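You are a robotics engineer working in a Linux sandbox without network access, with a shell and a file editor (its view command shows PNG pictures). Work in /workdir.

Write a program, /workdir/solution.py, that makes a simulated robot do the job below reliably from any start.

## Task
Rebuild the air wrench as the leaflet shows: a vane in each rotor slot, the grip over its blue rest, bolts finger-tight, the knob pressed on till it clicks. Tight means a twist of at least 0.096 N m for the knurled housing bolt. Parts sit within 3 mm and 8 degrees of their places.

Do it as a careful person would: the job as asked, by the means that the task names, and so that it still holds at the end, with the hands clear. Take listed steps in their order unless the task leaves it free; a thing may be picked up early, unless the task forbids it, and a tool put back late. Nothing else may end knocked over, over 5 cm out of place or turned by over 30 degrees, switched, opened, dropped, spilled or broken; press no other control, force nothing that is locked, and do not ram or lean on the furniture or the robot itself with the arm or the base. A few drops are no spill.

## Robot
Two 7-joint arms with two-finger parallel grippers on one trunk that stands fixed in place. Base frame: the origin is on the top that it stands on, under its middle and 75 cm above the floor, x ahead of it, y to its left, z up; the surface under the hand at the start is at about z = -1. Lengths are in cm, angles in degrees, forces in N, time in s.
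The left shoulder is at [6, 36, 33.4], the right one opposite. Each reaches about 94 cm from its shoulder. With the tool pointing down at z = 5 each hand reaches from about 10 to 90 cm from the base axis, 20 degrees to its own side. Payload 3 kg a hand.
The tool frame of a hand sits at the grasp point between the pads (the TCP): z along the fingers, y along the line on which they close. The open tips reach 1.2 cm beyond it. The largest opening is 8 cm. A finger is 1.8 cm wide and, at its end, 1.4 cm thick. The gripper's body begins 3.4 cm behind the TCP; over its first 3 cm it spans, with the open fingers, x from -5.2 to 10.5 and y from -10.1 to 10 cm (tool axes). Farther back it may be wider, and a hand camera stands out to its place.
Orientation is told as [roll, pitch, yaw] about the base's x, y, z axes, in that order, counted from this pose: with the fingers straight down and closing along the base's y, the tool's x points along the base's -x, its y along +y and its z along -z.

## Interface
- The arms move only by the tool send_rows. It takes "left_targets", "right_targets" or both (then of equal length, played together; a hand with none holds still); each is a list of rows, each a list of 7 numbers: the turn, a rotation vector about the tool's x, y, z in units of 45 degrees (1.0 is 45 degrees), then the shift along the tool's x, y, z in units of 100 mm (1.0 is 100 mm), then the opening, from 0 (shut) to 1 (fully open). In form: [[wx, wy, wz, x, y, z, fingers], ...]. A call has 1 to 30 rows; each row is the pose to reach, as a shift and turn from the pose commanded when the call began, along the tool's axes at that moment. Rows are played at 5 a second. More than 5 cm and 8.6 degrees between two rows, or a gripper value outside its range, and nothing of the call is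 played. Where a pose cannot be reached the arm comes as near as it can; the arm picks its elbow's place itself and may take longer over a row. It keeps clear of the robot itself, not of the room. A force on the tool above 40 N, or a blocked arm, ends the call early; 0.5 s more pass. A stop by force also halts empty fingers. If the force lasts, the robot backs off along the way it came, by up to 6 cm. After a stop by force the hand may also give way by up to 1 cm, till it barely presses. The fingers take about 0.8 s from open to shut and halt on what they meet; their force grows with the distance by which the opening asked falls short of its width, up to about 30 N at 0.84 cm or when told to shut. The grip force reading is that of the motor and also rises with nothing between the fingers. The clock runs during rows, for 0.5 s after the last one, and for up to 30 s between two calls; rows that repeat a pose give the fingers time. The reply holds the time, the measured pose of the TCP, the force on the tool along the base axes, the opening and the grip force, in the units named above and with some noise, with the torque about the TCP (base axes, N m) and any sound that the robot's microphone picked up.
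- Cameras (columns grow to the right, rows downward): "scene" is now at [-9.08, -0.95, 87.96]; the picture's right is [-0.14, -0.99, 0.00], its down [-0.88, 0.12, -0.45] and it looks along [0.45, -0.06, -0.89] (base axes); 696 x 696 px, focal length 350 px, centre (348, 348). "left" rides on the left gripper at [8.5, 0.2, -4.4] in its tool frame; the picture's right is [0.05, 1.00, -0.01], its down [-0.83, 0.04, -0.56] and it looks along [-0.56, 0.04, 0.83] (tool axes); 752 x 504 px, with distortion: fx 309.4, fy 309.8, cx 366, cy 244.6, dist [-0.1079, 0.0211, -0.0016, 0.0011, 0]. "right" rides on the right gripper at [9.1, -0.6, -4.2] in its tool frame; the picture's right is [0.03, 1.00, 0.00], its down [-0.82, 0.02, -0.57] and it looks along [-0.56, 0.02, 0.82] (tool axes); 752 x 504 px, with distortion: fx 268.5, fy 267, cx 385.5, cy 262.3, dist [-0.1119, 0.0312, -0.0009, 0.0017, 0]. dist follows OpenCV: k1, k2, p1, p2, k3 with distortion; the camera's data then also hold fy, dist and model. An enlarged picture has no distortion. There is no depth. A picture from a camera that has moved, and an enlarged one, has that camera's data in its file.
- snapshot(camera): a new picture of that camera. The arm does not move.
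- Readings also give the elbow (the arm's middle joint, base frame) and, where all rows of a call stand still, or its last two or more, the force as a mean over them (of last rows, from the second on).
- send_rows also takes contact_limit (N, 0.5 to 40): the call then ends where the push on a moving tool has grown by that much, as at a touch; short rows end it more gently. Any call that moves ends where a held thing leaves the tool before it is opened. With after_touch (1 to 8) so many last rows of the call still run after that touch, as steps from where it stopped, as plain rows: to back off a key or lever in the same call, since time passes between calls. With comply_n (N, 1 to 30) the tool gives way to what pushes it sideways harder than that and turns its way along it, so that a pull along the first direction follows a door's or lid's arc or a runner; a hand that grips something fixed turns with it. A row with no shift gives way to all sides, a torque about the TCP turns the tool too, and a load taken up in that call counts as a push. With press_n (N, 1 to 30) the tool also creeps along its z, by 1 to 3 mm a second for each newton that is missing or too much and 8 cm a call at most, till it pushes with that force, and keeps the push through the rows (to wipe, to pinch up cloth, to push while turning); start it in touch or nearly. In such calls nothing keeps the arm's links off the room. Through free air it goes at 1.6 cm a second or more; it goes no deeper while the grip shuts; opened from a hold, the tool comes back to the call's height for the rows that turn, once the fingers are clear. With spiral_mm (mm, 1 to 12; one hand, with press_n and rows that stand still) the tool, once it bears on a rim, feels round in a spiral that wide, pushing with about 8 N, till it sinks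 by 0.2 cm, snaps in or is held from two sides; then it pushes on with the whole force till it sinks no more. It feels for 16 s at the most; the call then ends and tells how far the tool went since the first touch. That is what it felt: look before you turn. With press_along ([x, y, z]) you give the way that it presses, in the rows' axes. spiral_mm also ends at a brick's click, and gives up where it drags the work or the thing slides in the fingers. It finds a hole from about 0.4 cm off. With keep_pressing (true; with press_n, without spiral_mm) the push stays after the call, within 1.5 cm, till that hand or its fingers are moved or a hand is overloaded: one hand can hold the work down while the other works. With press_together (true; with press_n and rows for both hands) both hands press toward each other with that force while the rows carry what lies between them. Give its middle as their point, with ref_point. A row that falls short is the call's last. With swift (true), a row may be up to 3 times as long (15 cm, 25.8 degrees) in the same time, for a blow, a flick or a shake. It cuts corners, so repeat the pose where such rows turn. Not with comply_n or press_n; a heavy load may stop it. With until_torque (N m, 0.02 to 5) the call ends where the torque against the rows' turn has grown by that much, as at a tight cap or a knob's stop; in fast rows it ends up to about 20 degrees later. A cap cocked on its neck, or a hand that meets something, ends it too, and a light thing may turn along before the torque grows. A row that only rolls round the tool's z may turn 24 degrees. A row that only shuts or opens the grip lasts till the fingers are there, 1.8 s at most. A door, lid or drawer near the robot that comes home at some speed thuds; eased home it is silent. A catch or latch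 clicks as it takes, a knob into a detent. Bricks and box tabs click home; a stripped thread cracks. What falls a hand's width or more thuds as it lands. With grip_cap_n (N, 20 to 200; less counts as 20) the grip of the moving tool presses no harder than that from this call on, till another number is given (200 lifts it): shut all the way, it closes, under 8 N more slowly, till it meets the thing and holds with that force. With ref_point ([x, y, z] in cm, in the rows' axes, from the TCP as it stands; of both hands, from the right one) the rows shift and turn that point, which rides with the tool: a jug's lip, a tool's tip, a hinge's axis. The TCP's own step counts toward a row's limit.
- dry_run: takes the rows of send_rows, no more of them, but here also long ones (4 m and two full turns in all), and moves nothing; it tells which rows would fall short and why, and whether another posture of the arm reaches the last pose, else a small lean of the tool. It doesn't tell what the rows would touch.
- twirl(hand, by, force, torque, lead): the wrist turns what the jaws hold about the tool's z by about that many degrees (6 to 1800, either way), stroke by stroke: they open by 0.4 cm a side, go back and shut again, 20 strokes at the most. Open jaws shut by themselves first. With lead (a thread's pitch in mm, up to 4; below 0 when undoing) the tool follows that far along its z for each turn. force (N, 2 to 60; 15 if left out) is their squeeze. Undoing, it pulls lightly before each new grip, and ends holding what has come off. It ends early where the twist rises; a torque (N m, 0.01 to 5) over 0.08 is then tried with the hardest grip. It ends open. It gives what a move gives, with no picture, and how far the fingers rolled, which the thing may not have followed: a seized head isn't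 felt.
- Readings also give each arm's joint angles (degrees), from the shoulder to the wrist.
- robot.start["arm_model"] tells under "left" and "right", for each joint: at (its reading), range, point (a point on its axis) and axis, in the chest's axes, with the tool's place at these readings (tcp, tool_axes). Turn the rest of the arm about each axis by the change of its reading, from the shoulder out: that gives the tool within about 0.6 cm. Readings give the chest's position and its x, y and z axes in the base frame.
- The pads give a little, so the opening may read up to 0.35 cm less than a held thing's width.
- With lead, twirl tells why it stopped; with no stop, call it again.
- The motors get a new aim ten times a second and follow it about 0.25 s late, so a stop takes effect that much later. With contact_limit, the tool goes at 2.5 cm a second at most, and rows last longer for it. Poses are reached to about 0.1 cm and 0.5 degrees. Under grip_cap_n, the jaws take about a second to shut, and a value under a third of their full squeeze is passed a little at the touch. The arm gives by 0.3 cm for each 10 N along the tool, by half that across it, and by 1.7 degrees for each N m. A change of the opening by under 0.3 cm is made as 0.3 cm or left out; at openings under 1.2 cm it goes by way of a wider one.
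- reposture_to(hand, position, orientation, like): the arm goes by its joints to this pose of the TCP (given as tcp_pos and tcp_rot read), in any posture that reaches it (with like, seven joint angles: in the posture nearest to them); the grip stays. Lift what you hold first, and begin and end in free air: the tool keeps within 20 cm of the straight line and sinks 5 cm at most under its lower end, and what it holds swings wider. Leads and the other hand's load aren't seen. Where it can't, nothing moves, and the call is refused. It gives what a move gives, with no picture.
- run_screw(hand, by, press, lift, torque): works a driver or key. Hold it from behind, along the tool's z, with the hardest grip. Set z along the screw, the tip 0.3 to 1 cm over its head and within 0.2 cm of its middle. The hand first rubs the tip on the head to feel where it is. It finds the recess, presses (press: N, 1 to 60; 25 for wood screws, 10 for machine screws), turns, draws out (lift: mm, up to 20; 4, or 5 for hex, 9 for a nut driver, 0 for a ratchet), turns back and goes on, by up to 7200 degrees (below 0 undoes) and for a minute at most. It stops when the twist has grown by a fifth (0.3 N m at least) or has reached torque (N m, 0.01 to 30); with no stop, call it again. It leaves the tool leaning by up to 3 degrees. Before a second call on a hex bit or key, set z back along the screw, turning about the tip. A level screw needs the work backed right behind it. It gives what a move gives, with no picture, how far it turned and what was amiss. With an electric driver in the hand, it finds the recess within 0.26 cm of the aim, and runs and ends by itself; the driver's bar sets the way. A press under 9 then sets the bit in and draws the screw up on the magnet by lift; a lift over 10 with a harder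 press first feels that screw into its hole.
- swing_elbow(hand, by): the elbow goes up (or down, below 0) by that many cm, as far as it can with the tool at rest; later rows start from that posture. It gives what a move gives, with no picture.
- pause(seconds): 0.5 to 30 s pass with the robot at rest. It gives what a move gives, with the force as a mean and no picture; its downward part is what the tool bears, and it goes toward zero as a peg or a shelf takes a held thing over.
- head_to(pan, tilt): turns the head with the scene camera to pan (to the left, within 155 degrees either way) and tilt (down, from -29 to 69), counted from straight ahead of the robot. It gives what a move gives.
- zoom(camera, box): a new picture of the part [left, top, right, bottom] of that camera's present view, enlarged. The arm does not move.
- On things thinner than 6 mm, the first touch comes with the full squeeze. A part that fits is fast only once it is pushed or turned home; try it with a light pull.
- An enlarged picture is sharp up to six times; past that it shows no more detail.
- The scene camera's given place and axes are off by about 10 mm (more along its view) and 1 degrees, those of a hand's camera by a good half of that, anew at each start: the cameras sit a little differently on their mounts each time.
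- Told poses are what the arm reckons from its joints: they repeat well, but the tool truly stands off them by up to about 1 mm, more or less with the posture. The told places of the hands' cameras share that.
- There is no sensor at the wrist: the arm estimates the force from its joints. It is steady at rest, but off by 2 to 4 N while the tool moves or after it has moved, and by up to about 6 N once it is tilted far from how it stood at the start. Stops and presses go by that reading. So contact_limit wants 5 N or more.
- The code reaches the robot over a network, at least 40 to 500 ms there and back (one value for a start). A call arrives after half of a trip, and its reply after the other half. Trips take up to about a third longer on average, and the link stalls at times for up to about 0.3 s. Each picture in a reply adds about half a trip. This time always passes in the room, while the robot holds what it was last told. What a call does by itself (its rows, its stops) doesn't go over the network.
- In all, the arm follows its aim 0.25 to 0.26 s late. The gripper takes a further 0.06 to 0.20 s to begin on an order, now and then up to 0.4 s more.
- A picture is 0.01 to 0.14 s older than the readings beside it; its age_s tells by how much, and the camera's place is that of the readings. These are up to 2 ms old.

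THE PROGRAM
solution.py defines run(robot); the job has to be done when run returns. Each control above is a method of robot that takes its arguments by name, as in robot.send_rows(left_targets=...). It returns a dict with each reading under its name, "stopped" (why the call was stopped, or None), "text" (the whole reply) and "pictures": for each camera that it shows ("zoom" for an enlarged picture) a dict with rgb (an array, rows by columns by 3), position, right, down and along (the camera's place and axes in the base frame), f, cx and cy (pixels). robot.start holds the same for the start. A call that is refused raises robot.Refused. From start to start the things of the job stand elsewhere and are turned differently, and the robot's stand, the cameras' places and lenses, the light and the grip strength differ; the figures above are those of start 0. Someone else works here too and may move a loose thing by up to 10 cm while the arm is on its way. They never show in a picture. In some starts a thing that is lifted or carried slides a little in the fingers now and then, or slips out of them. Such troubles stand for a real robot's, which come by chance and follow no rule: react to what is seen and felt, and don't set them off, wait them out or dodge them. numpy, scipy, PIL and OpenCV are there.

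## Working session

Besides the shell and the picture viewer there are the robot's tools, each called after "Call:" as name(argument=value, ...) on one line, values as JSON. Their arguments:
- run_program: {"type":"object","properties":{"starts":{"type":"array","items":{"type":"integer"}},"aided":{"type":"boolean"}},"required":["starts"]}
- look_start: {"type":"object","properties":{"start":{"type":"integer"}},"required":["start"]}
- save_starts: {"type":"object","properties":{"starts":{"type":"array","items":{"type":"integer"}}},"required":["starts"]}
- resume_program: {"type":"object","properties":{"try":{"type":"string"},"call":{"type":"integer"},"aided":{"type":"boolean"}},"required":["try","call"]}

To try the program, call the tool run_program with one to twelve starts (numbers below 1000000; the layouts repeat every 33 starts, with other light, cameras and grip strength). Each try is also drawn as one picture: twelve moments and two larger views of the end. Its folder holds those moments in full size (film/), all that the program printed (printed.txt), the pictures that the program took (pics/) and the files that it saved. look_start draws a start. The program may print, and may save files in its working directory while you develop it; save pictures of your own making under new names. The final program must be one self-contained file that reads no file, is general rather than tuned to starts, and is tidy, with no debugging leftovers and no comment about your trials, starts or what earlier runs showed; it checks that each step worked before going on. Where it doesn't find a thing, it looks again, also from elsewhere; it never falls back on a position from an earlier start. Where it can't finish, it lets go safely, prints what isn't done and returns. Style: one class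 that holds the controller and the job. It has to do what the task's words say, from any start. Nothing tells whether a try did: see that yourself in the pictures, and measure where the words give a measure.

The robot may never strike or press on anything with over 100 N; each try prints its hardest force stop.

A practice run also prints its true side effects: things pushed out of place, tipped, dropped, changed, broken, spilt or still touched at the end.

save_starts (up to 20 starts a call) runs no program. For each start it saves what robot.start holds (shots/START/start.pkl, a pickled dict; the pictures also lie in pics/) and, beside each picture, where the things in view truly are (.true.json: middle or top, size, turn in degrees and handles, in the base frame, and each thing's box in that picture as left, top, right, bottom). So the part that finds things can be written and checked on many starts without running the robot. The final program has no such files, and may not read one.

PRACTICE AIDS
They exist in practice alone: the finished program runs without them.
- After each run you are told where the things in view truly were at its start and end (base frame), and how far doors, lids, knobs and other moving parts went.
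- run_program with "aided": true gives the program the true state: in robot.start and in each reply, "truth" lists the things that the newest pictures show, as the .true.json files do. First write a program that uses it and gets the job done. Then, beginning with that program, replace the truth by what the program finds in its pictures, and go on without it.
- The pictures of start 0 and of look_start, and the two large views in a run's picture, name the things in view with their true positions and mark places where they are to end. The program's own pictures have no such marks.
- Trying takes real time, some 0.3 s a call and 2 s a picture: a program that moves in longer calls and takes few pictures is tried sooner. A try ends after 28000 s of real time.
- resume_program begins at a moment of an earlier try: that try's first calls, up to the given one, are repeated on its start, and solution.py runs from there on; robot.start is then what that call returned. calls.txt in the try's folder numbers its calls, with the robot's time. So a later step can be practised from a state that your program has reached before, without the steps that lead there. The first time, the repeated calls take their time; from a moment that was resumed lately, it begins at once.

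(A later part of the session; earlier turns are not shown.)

Call:
run_program(starts=[1,2,3,5,7,9,10,11,12,13,14,15])

```text
start 1: the program ran to its end; ended at 2841 s after 1399 calls; force stops 0; side effects: none; picture: runs/032_start1/film.png
truly, at the start (base frame, cm): motor bearing middle [30.3, -10.4, -0.3], turned -54.0 degrees; brass front plate middle [41.6, 20.3, -0.3], turned 170.0 degrees; slotted rotor middle [7.1, -15.0, 3.3], turned -62.0 degrees; dark motor cylinder middle [30.5, 41.0, 1.5], turned 57.0 degrees; silver rear plate middle [45.8, 26.2, 0.1], turned -166.0 degrees; motor bearing middle [14.5, -2.1, -0.3], turned 107.0 degrees; teal wrench housing middle [35.7, -25.5, 2.6], turned -93.0 degrees; black back cover middle [19.4, -42.7, 0.6], turned 41.0 degrees; knurled housing bolt middle [24.2, -26.4, 4.2], turned -97.0 degrees; knurled housing bolt middle [23.7, -30.3, 4.2], turned -97.0 degrees; knurled housing bolt middle [23.3, -34.3, 4.2], turned -97.0 degrees; red power knob middle [44.2, -6.4, 0.1], turned -109.0 degrees; leaflet middle [62.2, -0.4, 13.6], turned -100.0 degrees
truly, at the end (base frame, cm): motor bearing middle [37.8, -4.3, 4.7], turned -29.0 degrees; brass front plate middle [37.8, -4.3, 5.5], turned -95.0 degrees; slotted rotor middle [37.8, -4.3, 7.7], turned -36.0 degrees; dark motor cylinder middle [37.8, -4.3, 8.1], turned -96.0 degrees; silver rear plate middle [45.8, 26.2, 0.1], turned -166.0 degrees; motor bearing middle [14.5, -2.1, -0.3], turned 107.0 degrees; teal wrench housing middle [35.7, -25.5, 2.6], turned -93.0 degrees; knurled housing bolt middle [24.2, -26.4, 4.2], turned -97.0 degrees; knurled housing bolt middle [23.7, -30.3, 4.2], turned -97.0 degrees; knurled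 housing bolt middle [23.3, -34.3, 4.2], turned -97.0 degrees; red power knob middle [44.2, -6.4, 0.1], turned -109.0 degrees; leaflet middle [62.2, -0.4, 13.6], turned -100.0 degrees
EXC

start 2: the program ran to its end; ended at 2980 s after 1521 calls; force stops 0; side effects: none; picture: runs/032_start2/film.png
truly, at the start (base frame, cm): motor bearing middle [40.2, 21.3, -0.3], turned 28.0 degrees; brass front plate middle [45.7, -4.0, -0.3], turned 62.0 degrees; dark motor cylinder middle [47.7, 14.7, 1.5], turned 158.0 degrees; silver rear plate middle [32.1, 29.1, 0.1], turned -164.0 degrees; motor bearing middle [31.9, 6.3, -0.3], turned -123.0 degrees; teal wrench housing middle [36.0, -35.9, 2.6], turned -101.0 degrees; black back cover middle [46.8, -36.3, 0.6], turned 158.0 degrees; knurled housing bolt middle [28.2, -38.7, 4.2], turned -86.0 degrees; knurled housing bolt middle [28.5, -42.7, 4.2], turned -86.0 degrees; knurled housing bolt middle [28.8, -46.7, 4.2], turned -86.0 degrees; red power knob middle [13.5, 12.9, 0.1], turned 110.0 degrees; leaflet middle [64.0, -5.4, 13.5], turned -86.0 degrees
truly, at the end (base frame, cm): motor bearing middle [37.3, -14.4, 11.5], turned -6.0 degrees; brass front plate middle [37.3, -14.4, 5.5], turned -87.0 degrees; dark motor cylinder middle [37.3, -14.4, 8.1], turned -86.0 degrees; teal wrench housing middle [36.8, -8.2, 8.7], turned -86.0 degrees; black back cover middle [36.9, -14.2, 13.3], turned 154.0 degrees; knurled housing bolt middle [37.5, -17.9, 9.5], turned 49.0 degrees; knurled housing bolt middle [40.2, -12.4, 9.5], turned 129.0 degrees; knurled housing bolt middle [34.1, -12.8, 9.5], turned -74.0 degrees; red power knob middle [37.3, -14.4, 14.4], turned 124.0 degrees

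start 3: the program ran to its end; ended at 2984 s after 1347 calls; force stops 0; side effects: none; picture: runs/032_start3/film.png
truly, at the start (base frame, cm): motor bearing middle [29.0, 23.2, -0.4], turned -46.0 degrees; brass front plate middle [28.6, 36.6, -0.4], turned 57.0 degrees; slotted rotor middle [27.6, -1.1, 3.3], turned -30.0 degrees; dark motor cylinder middle [41.3, 24.5, 1.4], turned 147.0 degrees; silver rear plate middle [46.2, -14.3, 0.0], turned 74.0 degrees; motor bearing middle [10.2, 15.5, -0.4], turned -30.0 degrees; teal wrench housing middle [31.7, -24.3, 2.0], turned 93.0 degrees; black back cover middle [44.7, 8.9, 0.5], turned 72.0 degrees; knurled housing bolt middle [22.2, -17.4, 4.1], turned -93.0 degrees; knurled housing bolt middle [22.0, -21.4, 4.1], turned -93.0 degrees; knurled housing bolt middle [21.8, -25.4, 4.1], turned -93.0 degrees; red power knob middle [42.1, 53.9, 0.0], turned -165.0 degrees; leaflet middle [61.9, 16.2, 12.1], turned -88.0 degrees
truly, at the end (base frame, cm): dark motor cylinder middle [34.2, 5.7, 8.0], turned -92.0 degrees; teal wrench housing middle [34.3, 11.8, 8.6], turned -92.0 degrees; black back cover middle [33.8, 5.9, 13.2], turned 148.0 degrees; knurled housing bolt middle [34.0, 2.1, 9.4], turned -55.0 degrees; knurled housing bolt middle [37.3, 7.3, 9.4], turned 38.0 degrees; knurled housing bolt middle [31.1, 7.6, 9.4], turned -43.0 degrees; red power knob middle [34.1, 5.6, 14.3], turned 92.0 degrees

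start 5: the program did not end by itself; ended at 215 s after 104 calls; force stops 0; side effects: none; picture: runs/032_start5/film.png
truly, at the start (base frame, cm): motor bearing middle [13.5, 6.0, -0.5], turned -5.0 degrees; brass front plate middle [30.4, -10.1, -0.5], turned 8.0 degrees; slotted rotor middle [43.2, 16.7, 3.2], turned 178.0 degrees; dark motor cylinder middle [32.3, 32.5, 1.3], turned -61.0 degrees; silver rear plate middle [45.7, -8.9, -0.1], turned 35.0 degrees; motor bearing middle [4.2, 17.9, -0.5], turned -68.0 degrees; teal wrench housing middle [31.6, -31.9, 1.9], turned -70.0 degrees; black back cover middle [28.9, 48.0, 0.4], turned -30.0 degrees; knurled housing bolt middle [22.1, -23.4, 4.0], turned -88.0 degrees; knurled housing bolt middle [22.2, -27.4, 4.0], turned -88.0 degrees; knurled housing bolt middle [22.4, -31.4, 4.0], turned -88.0 degrees; red power knob middle [42.2, 6.3, -0.1], turned 107.0 degrees; leaflet middle [60.8, 14.0, 12.5], turned -87.0 degrees
truly, at the end (base frame, cm): motor bearing middle [13.5, 6.0, -0.5], turned -5.0 degrees; brass front plate middle [30.4, -10.1, -0.5], turned 8.0 degrees; slotted rotor middle [43.2, 16.7, 3.2], turned 178.0 degrees; dark motor cylinder middle [32.3, 32.5, 1.3], turned -61.0 degrees; silver rear plate middle [45.7, -8.9, -0.1], turned 35.0 degrees; motor bearing middle [4.2, 17.9, -0.5], turned -68.0 degrees; teal wrench housing middle [31.6, -31.9, 1.9], turned -70.0 degrees; black back cover middle [28.9, 48.0, 0.4], turned -30.0 degrees; knurled housing bolt middle [22.1, -23.4, 4.0], turned -88.0 degrees; knurled housing bolt middle [22.2, -27.4, 4.0], turned -88.0 degrees; knurled housing bolt middle [22.4, -31.4, 4.0], turned -88.0 degrees; red power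 knob middle [42.2, 6.3, -0.1], turned 107.0 degrees

start 7: the program ran to its end; ended at 2988 s after 1382 calls; force stops 0; side effects: none; picture: runs/032_start7/film.png
truly, at the start (base frame, cm): motor bearing middle [45.0, 12.1, -0.2], turned -85.0 degrees; brass front plate middle [36.5, 18.1, -0.2], turned 70.0 degrees; slotted rotor middle [29.8, -13.5, 1.4], turned 6.0 degrees; dark motor cylinder middle [32.4, 8.1, 1.6], turned -28.0 degrees; rotor vane middle [26.4, -11.7, 2.2], turned 6.0 degrees; silver rear plate middle [26.3, 16.4, 0.2], turned 22.0 degrees; motor bearing middle [13.7, 24.8, -0.2], turned 126.0 degrees; teal wrench housing middle [39.9, -41.3, 2.2], turned -100.0 degrees; black back cover middle [55.8, -30.4, 0.7], turned 68.0 degrees; knurled housing bolt middle [29.6, -33.4, 4.3], turned -84.0 degrees; knurled housing bolt middle [30.1, -37.2, 4.3], turned -84.0 degrees; knurled housing bolt middle [30.6, -41.0, 4.3], turned -84.0 degrees; red power knob middle [28.5, -3.1, 0.2], turned -135.0 degrees; leaflet middle [66.7, -0.2, 13.0], turned -86.0 degrees
truly, at the end (base frame, cm): motor bearing middle [38.1, -8.7, 4.8], turned -107.0 degrees; brass front plate middle [38.2, -8.7, 5.6], turned -84.0 degrees; slotted rotor middle [38.2, -8.7, 7.8], turned 84.0 degrees; dark motor cylinder middle [38.2, -8.7, 8.2], turned -84.0 degrees; rotor vane middle [38.8, -10.1, 8.1], turned 118.0 degrees; silver rear plate middle [38.2, -8.7, 11.1], turned -84.0 degrees; teal wrench housing middle [37.6, -2.6, 8.8], turned -84.0 degrees; black back cover middle [37.8, -8.6, 13.3], turned 156.0 degrees; knurled housing bolt middle [38.5, -12.2, 9.5], turned 59.0 degrees; knurled housing bolt middle [41.0, -6.6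, 9.5], turned 27.0 degrees; knurled housing bolt middle [34.9, -7.3, 9.5], turned 56.0 degrees; red power knob middle [38.2, -8.7, 14.4], turned 141.0 degrees

start 9: the program ran to its end; ended at 1478 s after 831 calls; force stops 0; side effects: none; picture: runs/032_start9/film.png
truly, at the start (base frame, cm): motor bearing middle [43.6, 7.6, 0.4], turned -84.0 degrees; brass front plate middle [43.3, -0.8, 0.4], turned 132.0 degrees; slotted rotor middle [20.7, -31.2, 4.0], turned 125.0 degrees; dark motor cylinder middle [35.8, 16.0, 2.2], turned 59.0 degrees; silver rear plate middle [23.5, 7.4, 0.8], turned 115.0 degrees; motor bearing middle [10.7, 18.0, 0.4], turned 148.0 degrees; teal wrench housing middle [45.9, -43.2, 3.3], turned -48.0 degrees; black back cover middle [49.3, -22.2, 1.3], turned -29.0 degrees; knurled housing bolt middle [29.6, -44.4, 4.9], turned -83.0 degrees; knurled housing bolt middle [30.0, -48.4, 4.9], turned -83.0 degrees; knurled housing bolt middle [30.5, -52.4, 4.9], turned -83.0 degrees; red power knob middle [39.9, 21.8, 0.8], turned 160.0 degrees; leaflet middle [65.2, -13.7, 13.8], turned -86.0 degrees
truly, at the end (base frame, cm): motor bearing middle [37.6, -19.7, 5.4], turned -65.0 degrees; dowel pin middle [37.9, -22.1, 8.3], turned -29.0 degrees; brass front plate middle [37.6, -19.7, 6.2], turned -84.0 degrees; slotted rotor middle [37.6, -19.7, 8.4], turned 158.0 degrees; dark motor cylinder middle [37.6, -19.7, 8.8], turned -83.0 degrees; rotor vane middle [36.0, -19.9, 8.7], turned 8.0 degrees; rotor vane middle [36.6, -18.4, 8.7], turned 129.0 degrees; rotor vane middle [38.2, -18.2, 8.7], turned 68.0 degrees; rotor vane middle [39.2, -19.5, 8.7], turned -171.0 degrees; rotor vane middle [38.5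, -20.9, 8.7], turned -50.0 degrees; rotor vane middle [28.8, -24.6, 0.1], turned 6.0 degrees; silver rear plate middle [23.5, 7.4, 0.8], turned 115.0 degrees; motor bearing middle [10.7, 18.0, 0.4], turned 148.0 degrees; teal wrench housing middle [45.9, -43.2, 3.3], turned -48.0 degrees; black back cover middle [49.3, -22.2, 1.3], turned -29.0 degrees; knurled housing bolt middle [29.6, -44.4, 4.9], turned -83.0 degrees
EXC

start 10: the program ran to its end; ended at 2448 s after 1362 calls; force stops 0; side effects: none; picture: runs/032_start10/film.png
truly, at the start (base frame, cm): motor bearing middle [12.1, -12.4, -0.1], turned -53.0 degrees; brass front plate middle [42.7, 35.3, -0.1], turned 54.0 degrees; slotted rotor middle [30.2, -17.4, 3.6], turned 94.0 degrees; dark motor cylinder middle [29.1, 16.0, 1.7], turned -147.0 degrees; silver rear plate middle [32.1, 9.4, 0.3], turned 174.0 degrees; motor bearing middle [12.5, 17.4, -0.1], turned -121.0 degrees; teal wrench housing middle [34.7, -42.0, 2.3], turned -82.0 degrees; black back cover middle [55.6, -38.6, 0.8], turned 124.0 degrees; knurled housing bolt middle [25.8, -38.3, 4.4], turned -89.0 degrees; knurled housing bolt middle [25.8, -42.3, 4.4], turned -89.0 degrees; knurled housing bolt middle [25.9, -46.3, 4.4], turned -89.0 degrees; red power knob middle [24.6, 31.0, 0.3], turned 101.0 degrees; leaflet middle [65.9, -13.5, 11.9], turned -87.0 degrees
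truly, at the end (base frame, cm): brass front plate middle [36.4, -14.7, 5.7], turned -90.0 degrees; teal wrench housing middle [36.3, -8.5, 8.9], turned -89.0 degrees; black back cover middle [36.0, -14.5, 13.5], turned 151.0 degrees; knurled housing bolt middle [36.4, -18.2, 9.7], turned -108.0 degrees; knurled housing bolt middle [39.5, -12.8, 9.7], turned -109.0 degrees; knurled housing bolt middle [33.3, -12.9, 9.7], turned -71.0 degrees; red power knob middle [36.4, -14.7, 14.7], turned -74.0 degrees

start 11: the program ran to its end; ended at 3709 s after 1777 calls; force stops 0; side effects: none; picture: runs/032_start11/film.png
truly, at the start (base frame, cm): motor bearing middle [32.6, 33.7, -0.1], turned -116.0 degrees; brass front plate middle [38.2, 23.0, -0.1], turned -178.0 degrees; slotted rotor middle [29.4, -14.9, 3.5], turned 7.0 degrees; dark motor cylinder middle [48.0, 20.8, 1.7], turned 113.0 degrees; silver rear plate middle [55.9, -25.2, 0.3], turned 114.0 degrees; motor bearing middle [44.4, 35.7, -0.1], turned 109.0 degrees; teal wrench housing middle [40.4, -31.2, 2.2], turned 88.0 degrees; black back cover middle [25.6, 42.6, 0.8], turned 51.0 degrees; knurled housing bolt middle [23.8, -20.4, 4.4], turned -93.0 degrees; knurled housing bolt middle [23.6, -24.4, 4.4], turned -93.0 degrees; knurled housing bolt middle [23.4, -28.4, 4.4], turned -93.0 degrees; red power knob middle [29.8, 24.0, 0.3], turned 95.0 degrees; leaflet middle [65.6, 9.8, 12.8], turned -94.0 degrees
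truly, at the end (base frame, cm): motor bearing middle [35.7, 2.7, 4.9], turned -125.0 degrees; brass front plate middle [35.7, 2.7, 5.7], turned -93.0 degrees; dark motor cylinder middle [35.8, 2.7, 8.3], turned -93.0 degrees; silver rear plate middle [35.7, 2.7, 11.3], turned -91.0 degrees; motor bearing middle [35.8, 2.7, 11.7], turned 65.0 degrees; teal wrench housing middle [36.1, 8.9, 8.9], turned -93.0 degrees; black back cover middle [35.7, 2.3, 13.5], turned -93.0 degrees; knurled housing bolt middle [35.6, -0.8, 9.7], turned -110.0 degrees; knurled housing bolt middle [38.9, 4.4, 9.7], turned -94.0 degrees; knurled housing bolt middle [32.7, 4.6, 9.7], turned 10.0 degrees; red power knob middle [35.7, 2.7, 14.6], turned 72.0 degrees

start 12: the program ran to its end; ended at 3212 s after 1414 calls; force stops 0; side effects: none; picture: runs/032_start12/film.png
truly, at the start (base frame, cm): motor bearing middle [43.5, 26.5, -0.2], turned 65.0 degrees; brass front plate middle [15.5, 18.9, -0.2], turned -81.0 degrees; slotted rotor middle [47.6, 8.7, 3.5], turned -80.0 degrees; dark motor cylinder middle [38.2, 21.0, 1.6], turned -154.0 degrees; silver rear plate middle [59.1, -25.3, 0.2], turned 70.0 degrees; motor bearing middle [30.3, 20.4, -0.2], turned 156.0 degrees; teal wrench housing middle [37.2, -18.7, 2.7], turned -73.0 degrees; black back cover middle [34.8, 38.2, 0.7], turned 34.0 degrees; knurled housing bolt middle [23.7, -22.1, 4.3], turned -96.0 degrees; knurled housing bolt middle [23.3, -26.1, 4.3], turned -96.0 degrees; knurled housing bolt middle [22.9, -30.1, 4.3], turned -96.0 degrees; red power knob middle [44.3, 30.7, 0.2], turned -103.0 degrees; leaflet middle [66.3, 8.2, 13.0], turned -97.0 degrees
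truly, at the end (base frame, cm): motor bearing middle [37.0, 0.2, 11.6], turned 37.0 degrees; slotted rotor middle [37.0, 0.2, 7.9], turned -94.0 degrees; dark motor cylinder middle [37.1, 0.2, 8.2], turned -97.0 degrees; silver rear plate middle [37.0, 0.2, 11.2], turned -97.0 degrees; teal wrench housing middle [37.7, 6.4, 8.8], turned -96.0 degrees; black back cover middle [37.0, -0.2, 13.4], turned -96.0 degrees; knurled housing bolt middle [36.6, -3.3, 9.6], turned -94.0 degrees; knurled housing bolt middle [40.2, 1.7, 9.6], turned -129.0 degrees; knurled housing bolt middle [34.1, 2.3, 9.6], turned 20.0 degrees; red power knob middle [37.0, 0.2, 14.5], turned -169.0 degrees

start 13: the program ran to its end; ended at 2832 s after 1453 calls; force stops 0; side effects: none; picture: runs/032_start13/film.png
truly, at the start (base frame, cm): motor bearing middle [15.8, 13.5, -0.5], turned -96.0 degrees; brass front plate middle [46.5, 6.4, -0.5], turned -143.0 degrees; slotted rotor middle [48.0, -15.1, 3.2], turned 64.0 degrees; dark motor cylinder middle [43.0, 32.2, 1.3], turned -117.0 degrees; silver rear plate middle [32.3, 7.4, -0.1], turned -49.0 degrees; motor bearing middle [41.7, 10.1, -0.5], turned -131.0 degrees; teal wrench housing middle [42.0, -36.1, 2.4], turned -96.0 degrees; black back cover middle [54.1, -44.0, 0.4], turned 85.0 degrees; knurled housing bolt middle [27.9, -39.1, 4.0], turned -87.0 degrees; knurled housing bolt middle [28.1, -43.1, 4.0], turned -87.0 degrees; knurled housing bolt middle [28.3, -47.1, 4.0], turned -87.0 degrees; red power knob middle [56.8, 10.3, -0.1], turned -23.0 degrees; leaflet middle [65.7, -12.8, 12.0], turned -85.0 degrees
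truly, at the end (base frame, cm): brass front plate middle [37.6, -15.0, 5.3], turned -87.0 degrees; slotted rotor middle [37.6, -15.0, 7.6], turned 91.0 degrees; dark motor cylinder middle [37.6, -15.0, 7.9], turned -87.0 degrees; silver rear plate middle [37.6, -15.0, 10.9], turned -87.0 degrees; motor bearing middle [37.6, -15.0, 4.5], turned -172.0 degrees; teal wrench housing middle [37.2, -8.9, 8.5], turned -87.0 degrees; black back cover middle [37.2, -14.9, 13.1], turned 153.0 degrees; knurled housing bolt middle [37.7, -18.5, 9.3], turned -107.0 degrees; knurled housing bolt middle [40.5, -13.1, 9.3], turned 130.0 degrees; knurled housing bolt middle [34.4, -13.4, 9.3], turned -67.0 degrees; red power knob middle [56.8, 10.3, -0.1], turned -23.0 degrees
EXC

start 14: the program ran to its end; ended at 1118 s after 802 calls; force stops 0; side effects: none; picture: runs/032_start14/film.png
truly, at the start (base frame, cm): motor bearing middle [29.6, 16.4, -0.2], turned 175.0 degrees; brass front plate middle [17.6, -2.2, -0.2], turned -64.0 degrees; slotted rotor middle [30.8, -5.8, 3.4], turned 125.0 degrees; dark motor cylinder middle [41.9, 17.4, 1.6], turned 29.0 degrees; silver rear plate middle [63.9, -26.7, 0.2], turned 63.0 degrees; motor bearing middle [13.0, 21.5, -0.2], turned -121.0 degrees; teal wrench housing middle [34.2, -27.3, 2.7], turned -103.0 degrees; black back cover middle [41.2, 42.6, 0.7], turned -48.0 degrees; knurled housing bolt middle [24.7, -29.8, 4.3], turned -95.0 degrees; knurled housing bolt middle [24.4, -33.8, 4.3], turned -95.0 degrees; knurled housing bolt middle [24.1, -37.8, 4.3], turned -95.0 degrees; red power knob middle [49.9, 27.1, 0.2], turned -20.0 degrees; leaflet middle [58.0, -0.5, 12.0], turned -98.0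 degrees
truly, at the end (base frame, cm): slotted rotor middle [37.5, -7.2, 7.8], turned -155.0 degrees; dark motor cylinder middle [37.5, -7.2, 8.2], turned -94.0 degrees; silver rear plate middle [63.9, -26.7, 0.2], turned 63.0 degrees; motor bearing middle [13.0, 21.5, -0.2], turned -121.0 degrees; teal wrench housing middle [34.2, -27.3, 2.7], turned -103.0 degrees; black back cover middle [41.2, 42.6, 0.7], turned -48.0 degrees; knurled housing bolt middle [24.7, -29.8, 4.3], turned -95.0 degrees; knurled housing bolt middle [24.4, -33.8, 4.3], turned -95.0 degrees; knurled housing bolt middle [24.1, -37.8, 4.3], turned -95.0 degrees; red power knob middle [49.9, 27.1, 0.2], turned -20.0 degrees
EXC

start 15: the program ran to its end; ended at 1223 s after 665 calls; force stops 1, the hardest at 45 N; side effects: the hand isn't clear of wrench dowel; picture: runs/032_start15/film.png
truly, at the start (base frame, cm): motor bearing middle [26.3, 18.1, -0.5], turned -1.0 degrees; brass front plate middle [30.8, 26.1, -0.5], turned -51.0 degrees; slotted rotor middle [33.5, -22.2, 1.1], turned -111.0 degrees; dark motor cylinder middle [45.3, 4.0, 1.3], turned -100.0 degrees; silver rear plate middle [6.9, 12.4, -0.1], turned -28.0 degrees; motor bearing middle [23.6, 30.4, -0.5], turned 135.0 degrees; teal wrench housing middle [39.3, -20.8, 2.4], turned -75.0 degrees; black back cover middle [45.6, -16.2, 0.4], turned -112.0 degrees; knurled housing bolt middle [26.2, -23.2, 4.0], turned -86.0 degrees; knurled housing bolt middle [26.5, -27.2, 4.0], turned -86.0 degrees; knurled housing bolt middle [26.8, -31.1, 4.0], turned -86.0 degrees; red power knob middle [46.4, 15.5, -0.1], turned 133.0 degrees; leaflet middle [63.1, 9.1, 13.0], turned -84.0 degrees
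truly, at the end (base frame, cm): motor bearing middle [35.3, 1.2, 4.5], turned -99.0 degrees; dowel pin middle [44.0, 44.0, -0.7], turned 125.0 degrees; brass front plate middle [30.8, 26.1, -0.5], turned -51.0 degrees; slotted rotor middle [33.5, -22.2, 1.1], turned -111.0 degrees; dark motor cylinder middle [45.3, 4.0, 1.3], turned -100.0 degrees; silver rear plate middle [6.9, 12.4, -0.1], turned -28.0 degrees; motor bearing middle [23.6, 30.4, -0.5], turned 135.0 degrees; teal wrench housing middle [45.2, -28.1, 1.9], turned -73.0 degrees; black back cover middle [45.8, -16.1, 0.4], turned -110.0 degrees; knurled housing bolt middle [26.2, -23.2, 4.0], turned -86.0 degrees; knurled housing bolt middle [26.5, -27.2, 4.0], turned -86.0 degrees; knurled housing bolt middle [26.8, -31.1, 4.0], turned -86.0 degrees; red power knob middle [46.4, 15.5, -0.1], turned 133.0 degrees; leaflet middle [63.1, 9.1, 13.0], turned -84.0 degrees
solution.py:356: RuntimeWarning: invalid value encountered in arcsin
  bend = np.degrees(forearm - np.arcsin((up * unit(flange * (1, 1, 0))).sum(-1))) - 78
EXC
```

```bash
cd /workdir/dev; ./an 032 150 16; tail -5 ../runs/032_start5/printed.txt; tail -5 ../runs/032_start5/log.txt | cut -c1-300; tail -3 ../runs/032_start5/calls.txt | cut -c1-200; ls ../runs/032_start5
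```

```text
## 032_start1 vane10 [1399 2841s] END wall 3406 cpu 347
       [103 175s] NOTE scan [44. -6. 1.] ['cover', 'knob'] 
       [114 211s] NOTE scan [ 21. -42. 1.] ['cover'] 
make   [121 231s] ASIDE knob 
make   [136 265s] TROUBLE ('the knob has been moved') 
vane10 [731 1313s] right [35.55, -0.16, 16.84]  the held thing left the tool; the commanded pose is now the measured one  
vane10 [739 1331s] TROUBLE ('the vane is not in the fingers') x2
vane10 [758 1355s] NOTE second look 
vane10 [803 1461s] NOTE scan [36. 0. 1.] ['vane'] x35
vane10 [809 1474s] NOTE scan [ 18. -38. 1.] ['vane'] x42
vane10 RuntimeError: a vane cannot be found 
## 032_start2 knob18 [1521 2980s] END wall 4577 cpu 331
       [99 174s] NOTE scan [ -1. -55. 1.] ['rotor'] x2
fron2  [244 414s] right [45.55, -4.12, 4.81]  the held thing left the tool; the commanded pose is now the measured one  
fron2  [247 420s] TROUBLE ('the front plate is not in the fingers') 
cyli4  [402 629s] left [41.17, -3.68, 12.52]  the held thing left the tool; the commanded pose is now the measured one  
cyli4  [402 633s] TROUBLE ('the arm did not get to the wrench with the cylinder') 
cyli4  [408 643s] TROUBLE ('the cylinder is not in the fingers') 
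vane7  [616 897s] TROUBLE ('the vane is not where it was') 
hous13 [980 1356s] load SLID (-0.11,0.00,-0.40|-0.0,1.4,0.0) sup 0.52 
## 032_start3 knob18 [1347 2984s] END wall 4444 cpu 242
make   [96 169s] ASIDE cover 
bear12 [827 1549s] NOT SEATED bearing (-0.00,0.01,0.60|-0.0,0.4,0.0) sup 0.66 
## 032_start5  [93 198s] find_parts 4 -87.87457759020023 bol(21.9,-23.4,-0.8|y-0.0 l1.8)0.58 bol(22.6,-31.2,-0.7|y-2.5 l2.2)0.41 bol(22.5,-27.3,-0.7|y0.1 l1.6)0.37 pin(21.8,-19.5,-0.8|y0.2 l0.9)0.65
## 032_start7 knob18 [1382 2988s] END wall 4628 cpu 282
       [99 172s] NOTE scan [ 30. -13. 1.] ['rotor'] 
make   [106 217s] ASIDE rotor 
make   [114 248s] plan rotor (29.39,-8.81,1.55|y111.3 l90.3) NONE x3
bear12 [863 1576s] NOT SEATED bearing (0.00,0.06,0.61|1.2,1.3,0.0) sup 0.79 x2
## 032_start9 vane10 [831 1474s] END wall 2299 cpu 243
vane5  [404 658s] left [25.38, -22.66, 8.9]  the held thing left the tool; the commanded pose is now the measured one  
vane5  [407 664s] TROUBLE ('the vane is not in the fingers') x2
vane5  [444 740s] NOTE scan [ 28. -24. 1.] ['vane'] 
vane5  [450 753s] plan vane (28.51,-22.44,0.17|y2.6 l91.3) NONE x2
vane6  [539 922s] plan vane (28.51,-22.44,0.17|y2.6 l91.3) NONE 
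vane7  [593 1013s] plan vane (28.51,-22.44,0.17|y2.6 l91.3) NONE 
vane8  [638 1085s] plan vane (28.51,-22.44,0.17|y2.6 l91.3) NONE 
vane9  [684 1169s] plan vane (28.51,-22.44,0.17|y2.6 l91.3) NONE 
vane10 [730 1238s] plan vane (28.51,-22.44,0.17|y2.6 l91.3) NONE x70
vane10 [730 1238s] ASIDE vane x7
vane10 [730 1238s] TROUBLE ('there is no way to take the vane') x7
vane10 RuntimeError: there is no way to take the vane 
## 032_start10 knob18 [1362 2448s] END wall 3837 cpu 253
bear12 [793 1042s] right [12.41, 17.41, 5.25]  the held thing left the tool; the commanded pose is now the measured one  
bear12 [796 1048s] TROUBLE ('the bearing is not in the fingers') 
bear12 [858 1130s] NOT SEATED bearing (-0.02,-0.03,0.65|0.2,0.5,-0.0) sup 0.75 
knob18 [1338 2407s] load SLID (-0.00,-0.02,-1.37|-1.6,-4.4,0.1) sup 0.32 
## 032_start11 knob18 [1777 3709s] END wall 5926 cpu 411
vane6  [475 831s] TROUBLE ('the vane is not where it was') x4
vane7  [729 1360s] TROUBLE ('the vane is not where it was') x2
vane8  [877 1659s] TROUBLE ('the vane is not where it was') 
vane9  [1028 1907s] NOT SEATED vane (0.05,0.02,1.21|-0.1,-0.2,-0.1) sup 0.59 x4
vane9  [1087 1991s] TROUBLE ('the vane does not sit right') 
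vane9  [1106 2017s] NOTE second look 
bear12 [1261 2300s] NOT SEATED bearing (0.01,0.05,0.53|0.3,0.6,0.0) sup 0.76 
## 032_start12 knob18 [1414 3211s] END wall 4698 cpu 292
roto3  [311 602s] load SLID (0.02,-0.02,-0.04|0.2,-0.1,6.7) sup 0.45 
vane8  [567 1101s] TROUBLE ('the vane is not where it was') 
vane9  [661 1305s] TROUBLE ('the vane is not where it was') 
rear11 [846 1694s] push 6N left 0.40: 5.43/4 5.39/9 5.32/7 5.30/6 5.31/0 xy [-0.06 0.06] F [-3. 0. 9.] 
## 032_start13 knob18 [1453 2830s] END wall 4066 cpu 313
vane9  [606 827s] left [25.25, -3.31, 8.27]  the held thing left the tool; the commanded pose is now the measured one  
vane9  [609 832s] TROUBLE ('the vane is not in the fingers') 
bear12 [846 1164s] NOT SEATED bearing (-0.06,0.00,0.14|-2.7,6.3,-0.0) sup 0.73 
bolt15 [968 1318s] right [28.12, -39.35, 12.33]  the held thing left the tool; the commanded pose is now the measured one  
bolt15 [971 1324s] TROUBLE ('the bolt is not in the fingers') 
knob18 [1352 2669s] plan knob (56.92,10.25,-0.92|y0.0 l0.0) NONE x28
knob18 [1352 2669s] ASIDE knob x7
knob18 [1352 2669s] TROUBLE ('there is no way to take the knob') x7
knob18 RuntimeError: there is no way to take the knob 
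## 032_start14 rear11 [802 1117s] END wall 1872 cpu 286
fron2  [266 381s] NOT SEATED front plate (0.02,0.06,0.15|2.0,-2.2,-0.1) sup 0.75 
rear11 [701 898s] plan rear plate (64.08,-26.65,-0.55|y62.6 l0.2) NONE x28
rear11 [701 898s] ASIDE rear plate x7
rear11 [701 898s] TROUBLE ('there is no way to take the rear plate') x7
rear11 RuntimeError: there is no way to take the rear plate 
## 032_start15 pin1 [665 1223s] END wall 1812 cpu 385
make   [92 181s] ASIDE rotor 
make   [92 181s] plan rotor (37.85,-23.98,1.13|y-170.4 l90.3) NONE x9
pin1   [165 316s] right [31.86, -9.28, 11.04]  the held thing left the tool; the commanded pose is now the measured one  
pin1   [170 326s] TROUBLE ('the pin is not in the fingers') x5
pin1   [189 347s] NOTE second look 
pin1   [239 466s] NOTE scan [34. -9. 1.] ['pin'] x4
pin1   [245 477s] plan pin (31.57,-10.78,-0.66|y35.8 l90.3) NONE x10
pin1   [245 477s] ASIDE pin x10
pin1   [280 536s] push 4N left 0.45: -3.18/-1 -5.97/7 -5.98/0 xy [-40.41 9.22] F [-4. -2. 10.] x5
pin1   [329 611s] left [44.47, 44.04, 0.61]  TOUCH x3
pin1   [329 613s] TROUBLE ('the fingers did not get round the pin') x2
pin1   [420 790s] left [44.49, 44.0, 0.82]  FORCE 45 
pin1   RuntimeError: the fingers did not get round the pin 
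[60 114s] find_parts 9 None hou(33.9,-38.4,-0.2|y-70.5 l10.4)0.76 cov(28.5,48.3,-0.7|y89.6 l0.1)0.36 cyl(32.3,32.6,-0.7|y-60.9 l0.2)0.82 fro(30.3,-10.2,-0.7|y8.1 l0.3)0.72 rea(45.7,-9.0,-0.7|y35.2 l0.2)0.73 bea(4.2,18.0,-0.7|y-0.0 l0.0)0.72 bea(13.4,6.0,-0.7|y-0.0 l0.2)0.70 kno(42.2,6.3,-0.7|y0.0 l0
[60 114s] scan [19.  7.  3.] ['vane', 'vane', 'vane', 'vane', 'vane', 'vane']
[75 156s] find_parts 6 -87.87457759020023 van(19.9,5.3,-0.3|y2.5 l1.1)0.39 van(19.6,12.2,-0.2|y-177.3 l1.2)0.37 van(20.1,1.9,-0.2|y-180.0 l2.5)0.36 van(20.2,-1.6,-0.2|y1.6 l2.3)0.35 van(19.7,8.7,-0.2|y2.2 l2.2)0.35 van(19.5,15.9,-0.2|y3.3 l0.9)0.33
[75 156s] scan [ 22. -25.   6.] ['pin', 'bolt', 'bolt', 'bolt']
[93 198s] find_parts 4 -87.87457759020023 bol(21.9,-23.4,-0.8|y-0.0 l1.8)0.58 bol(22.6,-31.2,-0.7|y-2.5 l2.2)0.41 bol(22.5,-27.3,-0.7|y0.1 l1.6)0.37 pin(21.8,-19.5,-0.8|y0.2 l0.9)0.65
102 213.4 s zoom
103 213.9 s zoom
104 214.4 s zoom
calls.txt
f0060.pkl
f0075.pkl
f0093.pkl
film
film.png
log.txt
o0060_find.jpg
o0075_find.jpg
o0093_find.jpg
pics
printed.txt
solution.py
```

```bash
cd /workdir/dev; ls ../runs/032_start1/o07[3-9]* ../runs/032_start1/o08[01]* ../runs/032_start9/o04[0-5]*; ls ../runs/032_start1/film | head -20; cat tile.py
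```

```text
../runs/032_start1/o0758_find.jpg
../runs/032_start1/o0784_find.jpg
../runs/032_start1/o0792_find.jpg
../runs/032_start1/o0803_find.jpg
../runs/032_start1/o0809_find.jpg
../runs/032_start1/o0815_find.jpg
../runs/032_start9/o0401_stillvane.jpg
../runs/032_start9/o0425_find.jpg
../runs/032_start9/o0433_find.jpg
../runs/032_start9/o0444_find.jpg
../runs/032_start9/o0450_find.jpg
../runs/032_start9/o0458_closevane.jpg
00_0s.png
01_56s.png
02_146s.png
03_245s.png
04_408s.png
05_627s.png
06_964s.png
07_1194s.png
08_1474s.png
09_1820s.png
10_2486s.png
11_2841s.png
import sys,cv2,numpy as np
def tile(files,out,cols=2,scale=1.0,gamma=1.0):
    ims=[cv2.imread(f) if isinstance(f,str) else f for f in files]
    h=max(i.shape[0] for i in ims); w=max(i.shape[1] for i in ims)
    ims=[cv2.copyMakeBorder(i,0,h-i.shape[0],0,w-i.shape[1],0) for i in ims]
    while len(ims)%cols: ims.append(ims[0]*0)
    m=np.vstack([np.hstack(ims[r:r+cols]) for r in range(0,len(ims),cols)])
    if scale!=1: m=cv2.resize(m,None,fx=scale,fy=scale,interpolation=cv2.INTER_AREA if scale<1 else cv2.INTER_CUBIC)
    if gamma!=1: m=(255*(m/255.)**gamma).astype('u1')
    cv2.imwrite(out,m)
if __name__=='__main__':
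    tile(sys.argv[4:],'/workdir/pics/t.png',int(sys.argv[1]),float(sys.argv[2]),float(sys.argv[3]))
```

```bash
cd /workdir/dev; python3 tile.py 2 1 1 ../runs/032_start1/o0803_find.jpg; python3 - <<'E'
import cv2,numpy as np
ims=[cv2.imread(f'/workdir/runs/{f}') for f in ('032_start1/o0809_find.jpg','032_start9/o0450_find.jpg')]
ims=[cv2.resize(i,None,fx=1500/i.shape[1],fy=1500/i.shape[1],interpolation=cv2.INTER_AREA) for i in ims]
cv2.imwrite('/workdir/pics/t.png',np.vstack(ims))
E
```

```text
(no output)
```

View /workdir/pics/t.png

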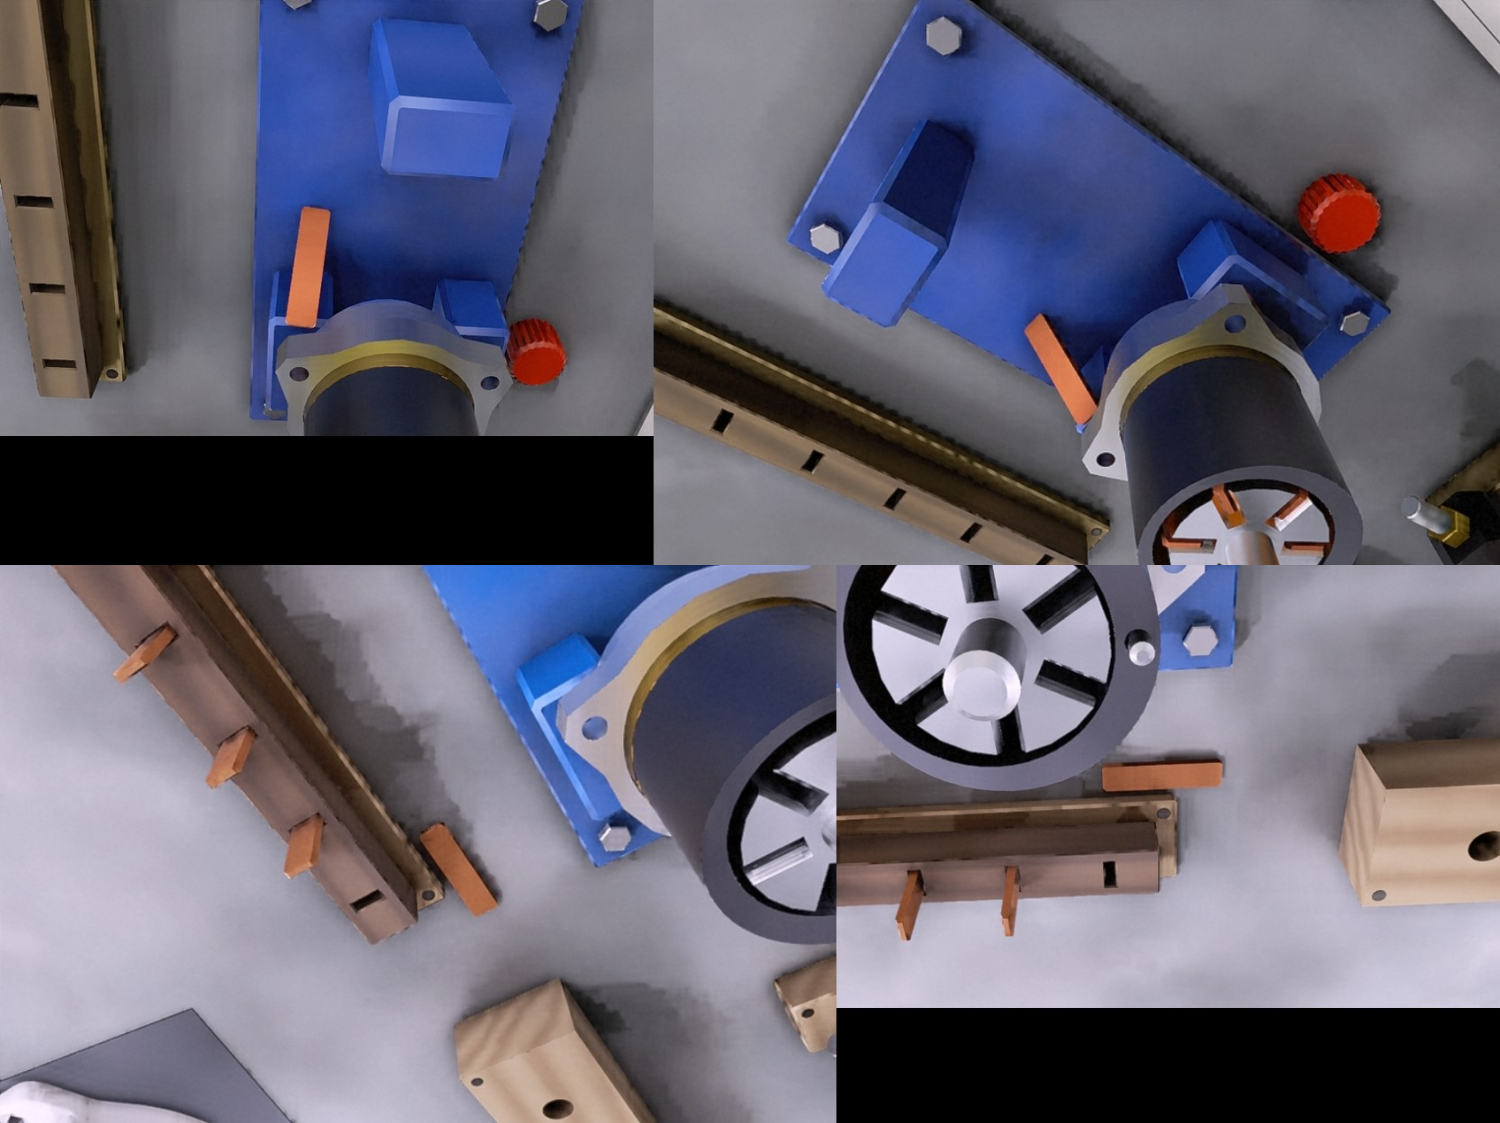

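```bash
cd /workdir/dev; ./lg 032_start15 200 | grep -v reposture | sed -n '36,80p' | cut -c1-215; for s in 2 10 13; do grep -B3 "left the tool" ../runs/032_start$s/log.txt | grep -v "still\|close" | cut -c1-150; done
```

```text
[189 347s] NOTE second look
[197 381s] TROUBLE LookupError('the pin is not at its seat')
[216 403s] find_parts 8 None hou(47.4,-34.7,-0.5|y-72.9 l10.3)0.73 cov(46.0,-15.9,-0.9|y10.1 l0.3)0.53 cyl(45.2,3.9,-0.9|y-99.9 l0.3)0.74 fro(30.7,26.0,-0.9|y-50.8 l0.0)0.84 rea(6.8,12.3,-0.9|y-27.8 l
[216 403s] ===== pin 1 wall 717
[224 403s] find_parts 8 None hou(47.4,-34.7,-0.5|y-72.9 l10.2)0.73 cov(46.0,-15.9,-0.9|y10.2 l0.3)0.53 cyl(45.2,3.9,-0.9|y-99.9 l0.3)0.72 fro(30.7,26.0,-0.9|y-50.8 l0.0)0.85 rea(6.8,12.3,-0.9|y-27.8 l
[224 403s] scan [ 26. -25.   6.] ['pin']
[239 466s] find_parts 1 -85.74476222825683 
[239 466s] NOTE scan [34. -9.  1.] ['pin']
[245 477s] find_parts 1 None pin(31.6,-10.8,-0.7|y35.8 l90.3)0.49
[245 477s] find_parts 0 None 
[245 477s] plan pin (31.57,-10.78,-0.66|y35.8 l90.3) NONE
[245 477s] ASIDE pin
[250 495s] plan pin (31.57,-10.78,-0.66|y35.8 l90.3) left cost 7.8 w0.4 pick (34.5,-8.7,0.6|y-144.2 l4.7) put (44.3,44.2,0.6|y-144.2 l4.7) lift 0.00
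[257 507s] close True (31.55,-10.87,-0.78|y35.4 l91.1) chg (0.11,-0.06,-0.08|0.4,0.8,0.0) sup 0.46
[260 509s] still True (0.00,-0.00,-0.06|-0.0,0.0,-0.0) sup 0.57
[280 536s]   push 4N left 0.45: -3.18/-1 -5.97/7 -5.98/0 xy [-40.41   9.22] F [-4. -2. 10.]
[280 536s] let go at (-40.41,9.22,-5.98|y121.7 l90.4) F [-3.1, -1.9, 4.1]
[283 540s] plan pin (41.47,42.05,-0.81|y35.9 l90.4) NONE
[283 540s] ASIDE pin
[285 540s] plan pin (41.47,42.05,-0.81|y35.9 l90.4) left cost 6.1 w0.4 pick (45.0,44.6,0.5|y35.8 l0.4) put (44.8,44.6,0.5|y35.8 l0.0) lift 0.00
[292 560s] close True (41.43,42.06,-0.70|y35.6 l90.1) chg (-0.11,0.03,-0.02|0.2,-0.3,-0.1) sup 0.54
[295 562s] still True (0.00,-0.00,-0.02|-0.0,-0.0,-0.0) sup 0.59
[313 585s]   push 4N left 0.71: -3.27/0 -5.86/6 -5.86/-0 xy [-40.39   9.12] F [-3. -2.  8.]
[313 585s] let go at (-40.39,9.12,-5.86|y121.9 l90.5) F [-2.1, -1.7, 2.4]
[316 589s] plan pin (41.36,42.02,-0.70|y36.1 l90.5) NONE
[316 589s] ASIDE pin
[318 589s] plan pin (41.36,42.02,-0.70|y36.1 l90.5) left cost 6.9 w0.4 pick (44.4,44.1,0.6|y-144.2 l5.0) put (44.4,44.1,0.6|y-144.2 l5.0) lift 0.00
[325 609s] close True (41.35,42.02,-0.84|y36.0 l90.0) chg (0.15,0.00,-0.01|0.2,-0.5,-0.0) sup 0.54
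[328 611s] still True (-0.00,-0.04,-0.02|-0.0,0.0,0.0) sup 0.58
[329 611s]    send_rows left {'contact_limit': 7} [44.47, 44.04, 0.61] F [-2.1, -2.9, 0.9] gap 2.01 stopped in row 7 (left hand): the force on the tool changed by as much as was asked; the commanded p
[329 613s] TROUBLE LookupError('the fingers did not get round the pin')
[347 632s] find_parts 8 None hou(47.4,-34.7,-0.5|y-72.9 l10.2)0.73 cov(46.0,-15.9,-0.9|y10.2 l0.4)0.52 cyl(45.2,3.9,-0.9|y-99.9 l0.3)0.74 fro(30.7,26.0,-0.9|y-50.7 l0.0)0.84 rea(6.8,12.3,-0.9|y-27.8 l
[347 632s] ===== pin 1 wall 1011
[347 632s] plan pin (41.35,42.02,-0.84|y36.0 l90.0) NONE
[347 632s] ASIDE pin
[349 632s] plan pin (41.35,42.02,-0.84|y36.0 l90.0) left cost 6.1 w0.4 pick (44.8,44.5,0.5|y35.6 l0.0) put (44.8,44.6,0.5|y35.6 l0.0) lift 0.00
[355 668s] close True (41.35,42.01,-0.65|y35.9 l90.1) chg (-0.19,-0.00,-0.00|0.0,0.2,-0.0) sup 0.51
[358 670s] still True (-0.00,-0.01,-0.02|-0.0,0.0,-0.0) sup 0.56
[360 673s] let go at (-40.39,9.10,-5.82|y121.7 l90.1) F [-1.4, -0.8, 5.1]
[363 678s] TROUBLE LookupError('the pin is not in the fingers')
[381 697s] find_parts 8 None hou(47.4,-34.7,-0.5|y-72.9 l10.1)0.73 cov(46.0,-15.9,-0.9|y10.2 l0.3)0.53 cyl(45.2,3.9,-0.9|y-99.7 l0.2)0.72 fro(30.8,26.0,-0.9|y-50.7 l0.0)0.83 rea(6.8,12.3,-0.9|y-27.8 l
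[381 697s] ===== pin 1 wall 1104
[389 697s] find_parts 8 None hou(47.4,-34.7,-0.5|y-72.8 l10.1)0.74 cov(46.0,-15.9,-0.9|y10.2 l0.4)0.53 cyl(45.2,3.9,-0.9|y-99.7 l0.2)0.72 fro(30.7,26.0,-0.9|y-50.8 l0.0)0.84 rea(6.8,12.3,-0.9|y-27.8 l
[389 697s] scan [ 26. -25.   6.] ['pin']
[400 753s] find_parts 1 -85.74476222825683 
[231 399s] plan front plate (45.91,-4.06,-0.65|y61.8 l0.4) right cost 4.8 w5.6 pick (45.7,-4.1,0.8|y-163.2 l20.4) put (37.4,-14.2,6.6|y49.5 l20.0) lif
[244 414s]    send_rows right {} [45.55, -4.12, 4.81] F [0.3, -0.1, -1.1] gap 0.97 stopped in row 5 (right hand): the held thing left the tool; the co
--
[387 608s] plan cylinder (47.97,14.64,-0.67|y157.6 l0.6) left cost 1.1 w5.6 pick (47.9,14.6,3.3|y7.6 l0.6) put (37.3,-14.4,9.9|y124.1 l0.0) lift 0.00
[402 629s]    send_rows left {} [41.17, -3.68, 12.52] F [0.3, 0.8, -1.1] gap 0.0 stopped in row 13 (left hand): the held thing left the tool; the comm
[777 1021s] plan bearing (12.58,17.42,-0.42|y-0.0 l0.1) right cost 4.7 w2.8 pick (12.6,17.4,1.3|y130.0 l19.9) put (36.4,-14.7,13.1|y119.9 l20.0) lift 
[793 1042s]    send_rows right {} [12.41, 17.41, 5.25] F [0.9, -0.1, -1.1] gap 0.0 stopped in row 5 (right hand): the held thing left the tool; the co
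[594 810s] plan vane (25.01,-3.23,-0.36|y5.3 l1.8) left cost 2.6 w0.25 pick (25.2,-3.3,4.2|y-174.8 l10.8) put (35.7,-15.0,10.2|y0.4 l10.0) lift 1.15
[606 827s]    send_rows left {} [25.25, -3.31, 8.27] F [1.7, -0.2, 1.1] gap 0.0 stopped in row 5 (left hand): the held thing left the tool; the comman
--
[958 1304s] plan bolt (27.73,-39.09,-0.94|y0.6 l1.4) right cost 3.2 w1.38 pick (28.1,-39.3,8.5|y-49.7 l31.0) put (37.7,-18.3,14.3|y93.0 l30.0) lift 0.
[968 1318s]    send_rows right {} [28.12, -39.35, 12.33] F [-1.1, 0.4, -2.4] gap 0.0 stopped in row 5 (right hand): the held thing left the tool; the 
```

```bash
cd /workdir/dev; ls ../runs/032_start15/o0*stillpin.jpg | head -8; python3 tile.py 3 0.66 1 $(ls ../runs/032_start15/o0*stillpin.jpg | head -7 | tail -6)
```

```text
../runs/032_start15/o0160_stillpin.jpg
../runs/032_start15/o0260_stillpin.jpg
../runs/032_start15/o0295_stillpin.jpg
../runs/032_start15/o0328_stillpin.jpg
../runs/032_start15/o0358_stillpin.jpg
../runs/032_start15/o0418_stillpin.jpg
../runs/032_start15/o0485_stillpin.jpg
../runs/032_start15/o0535_stillpin.jpg
```

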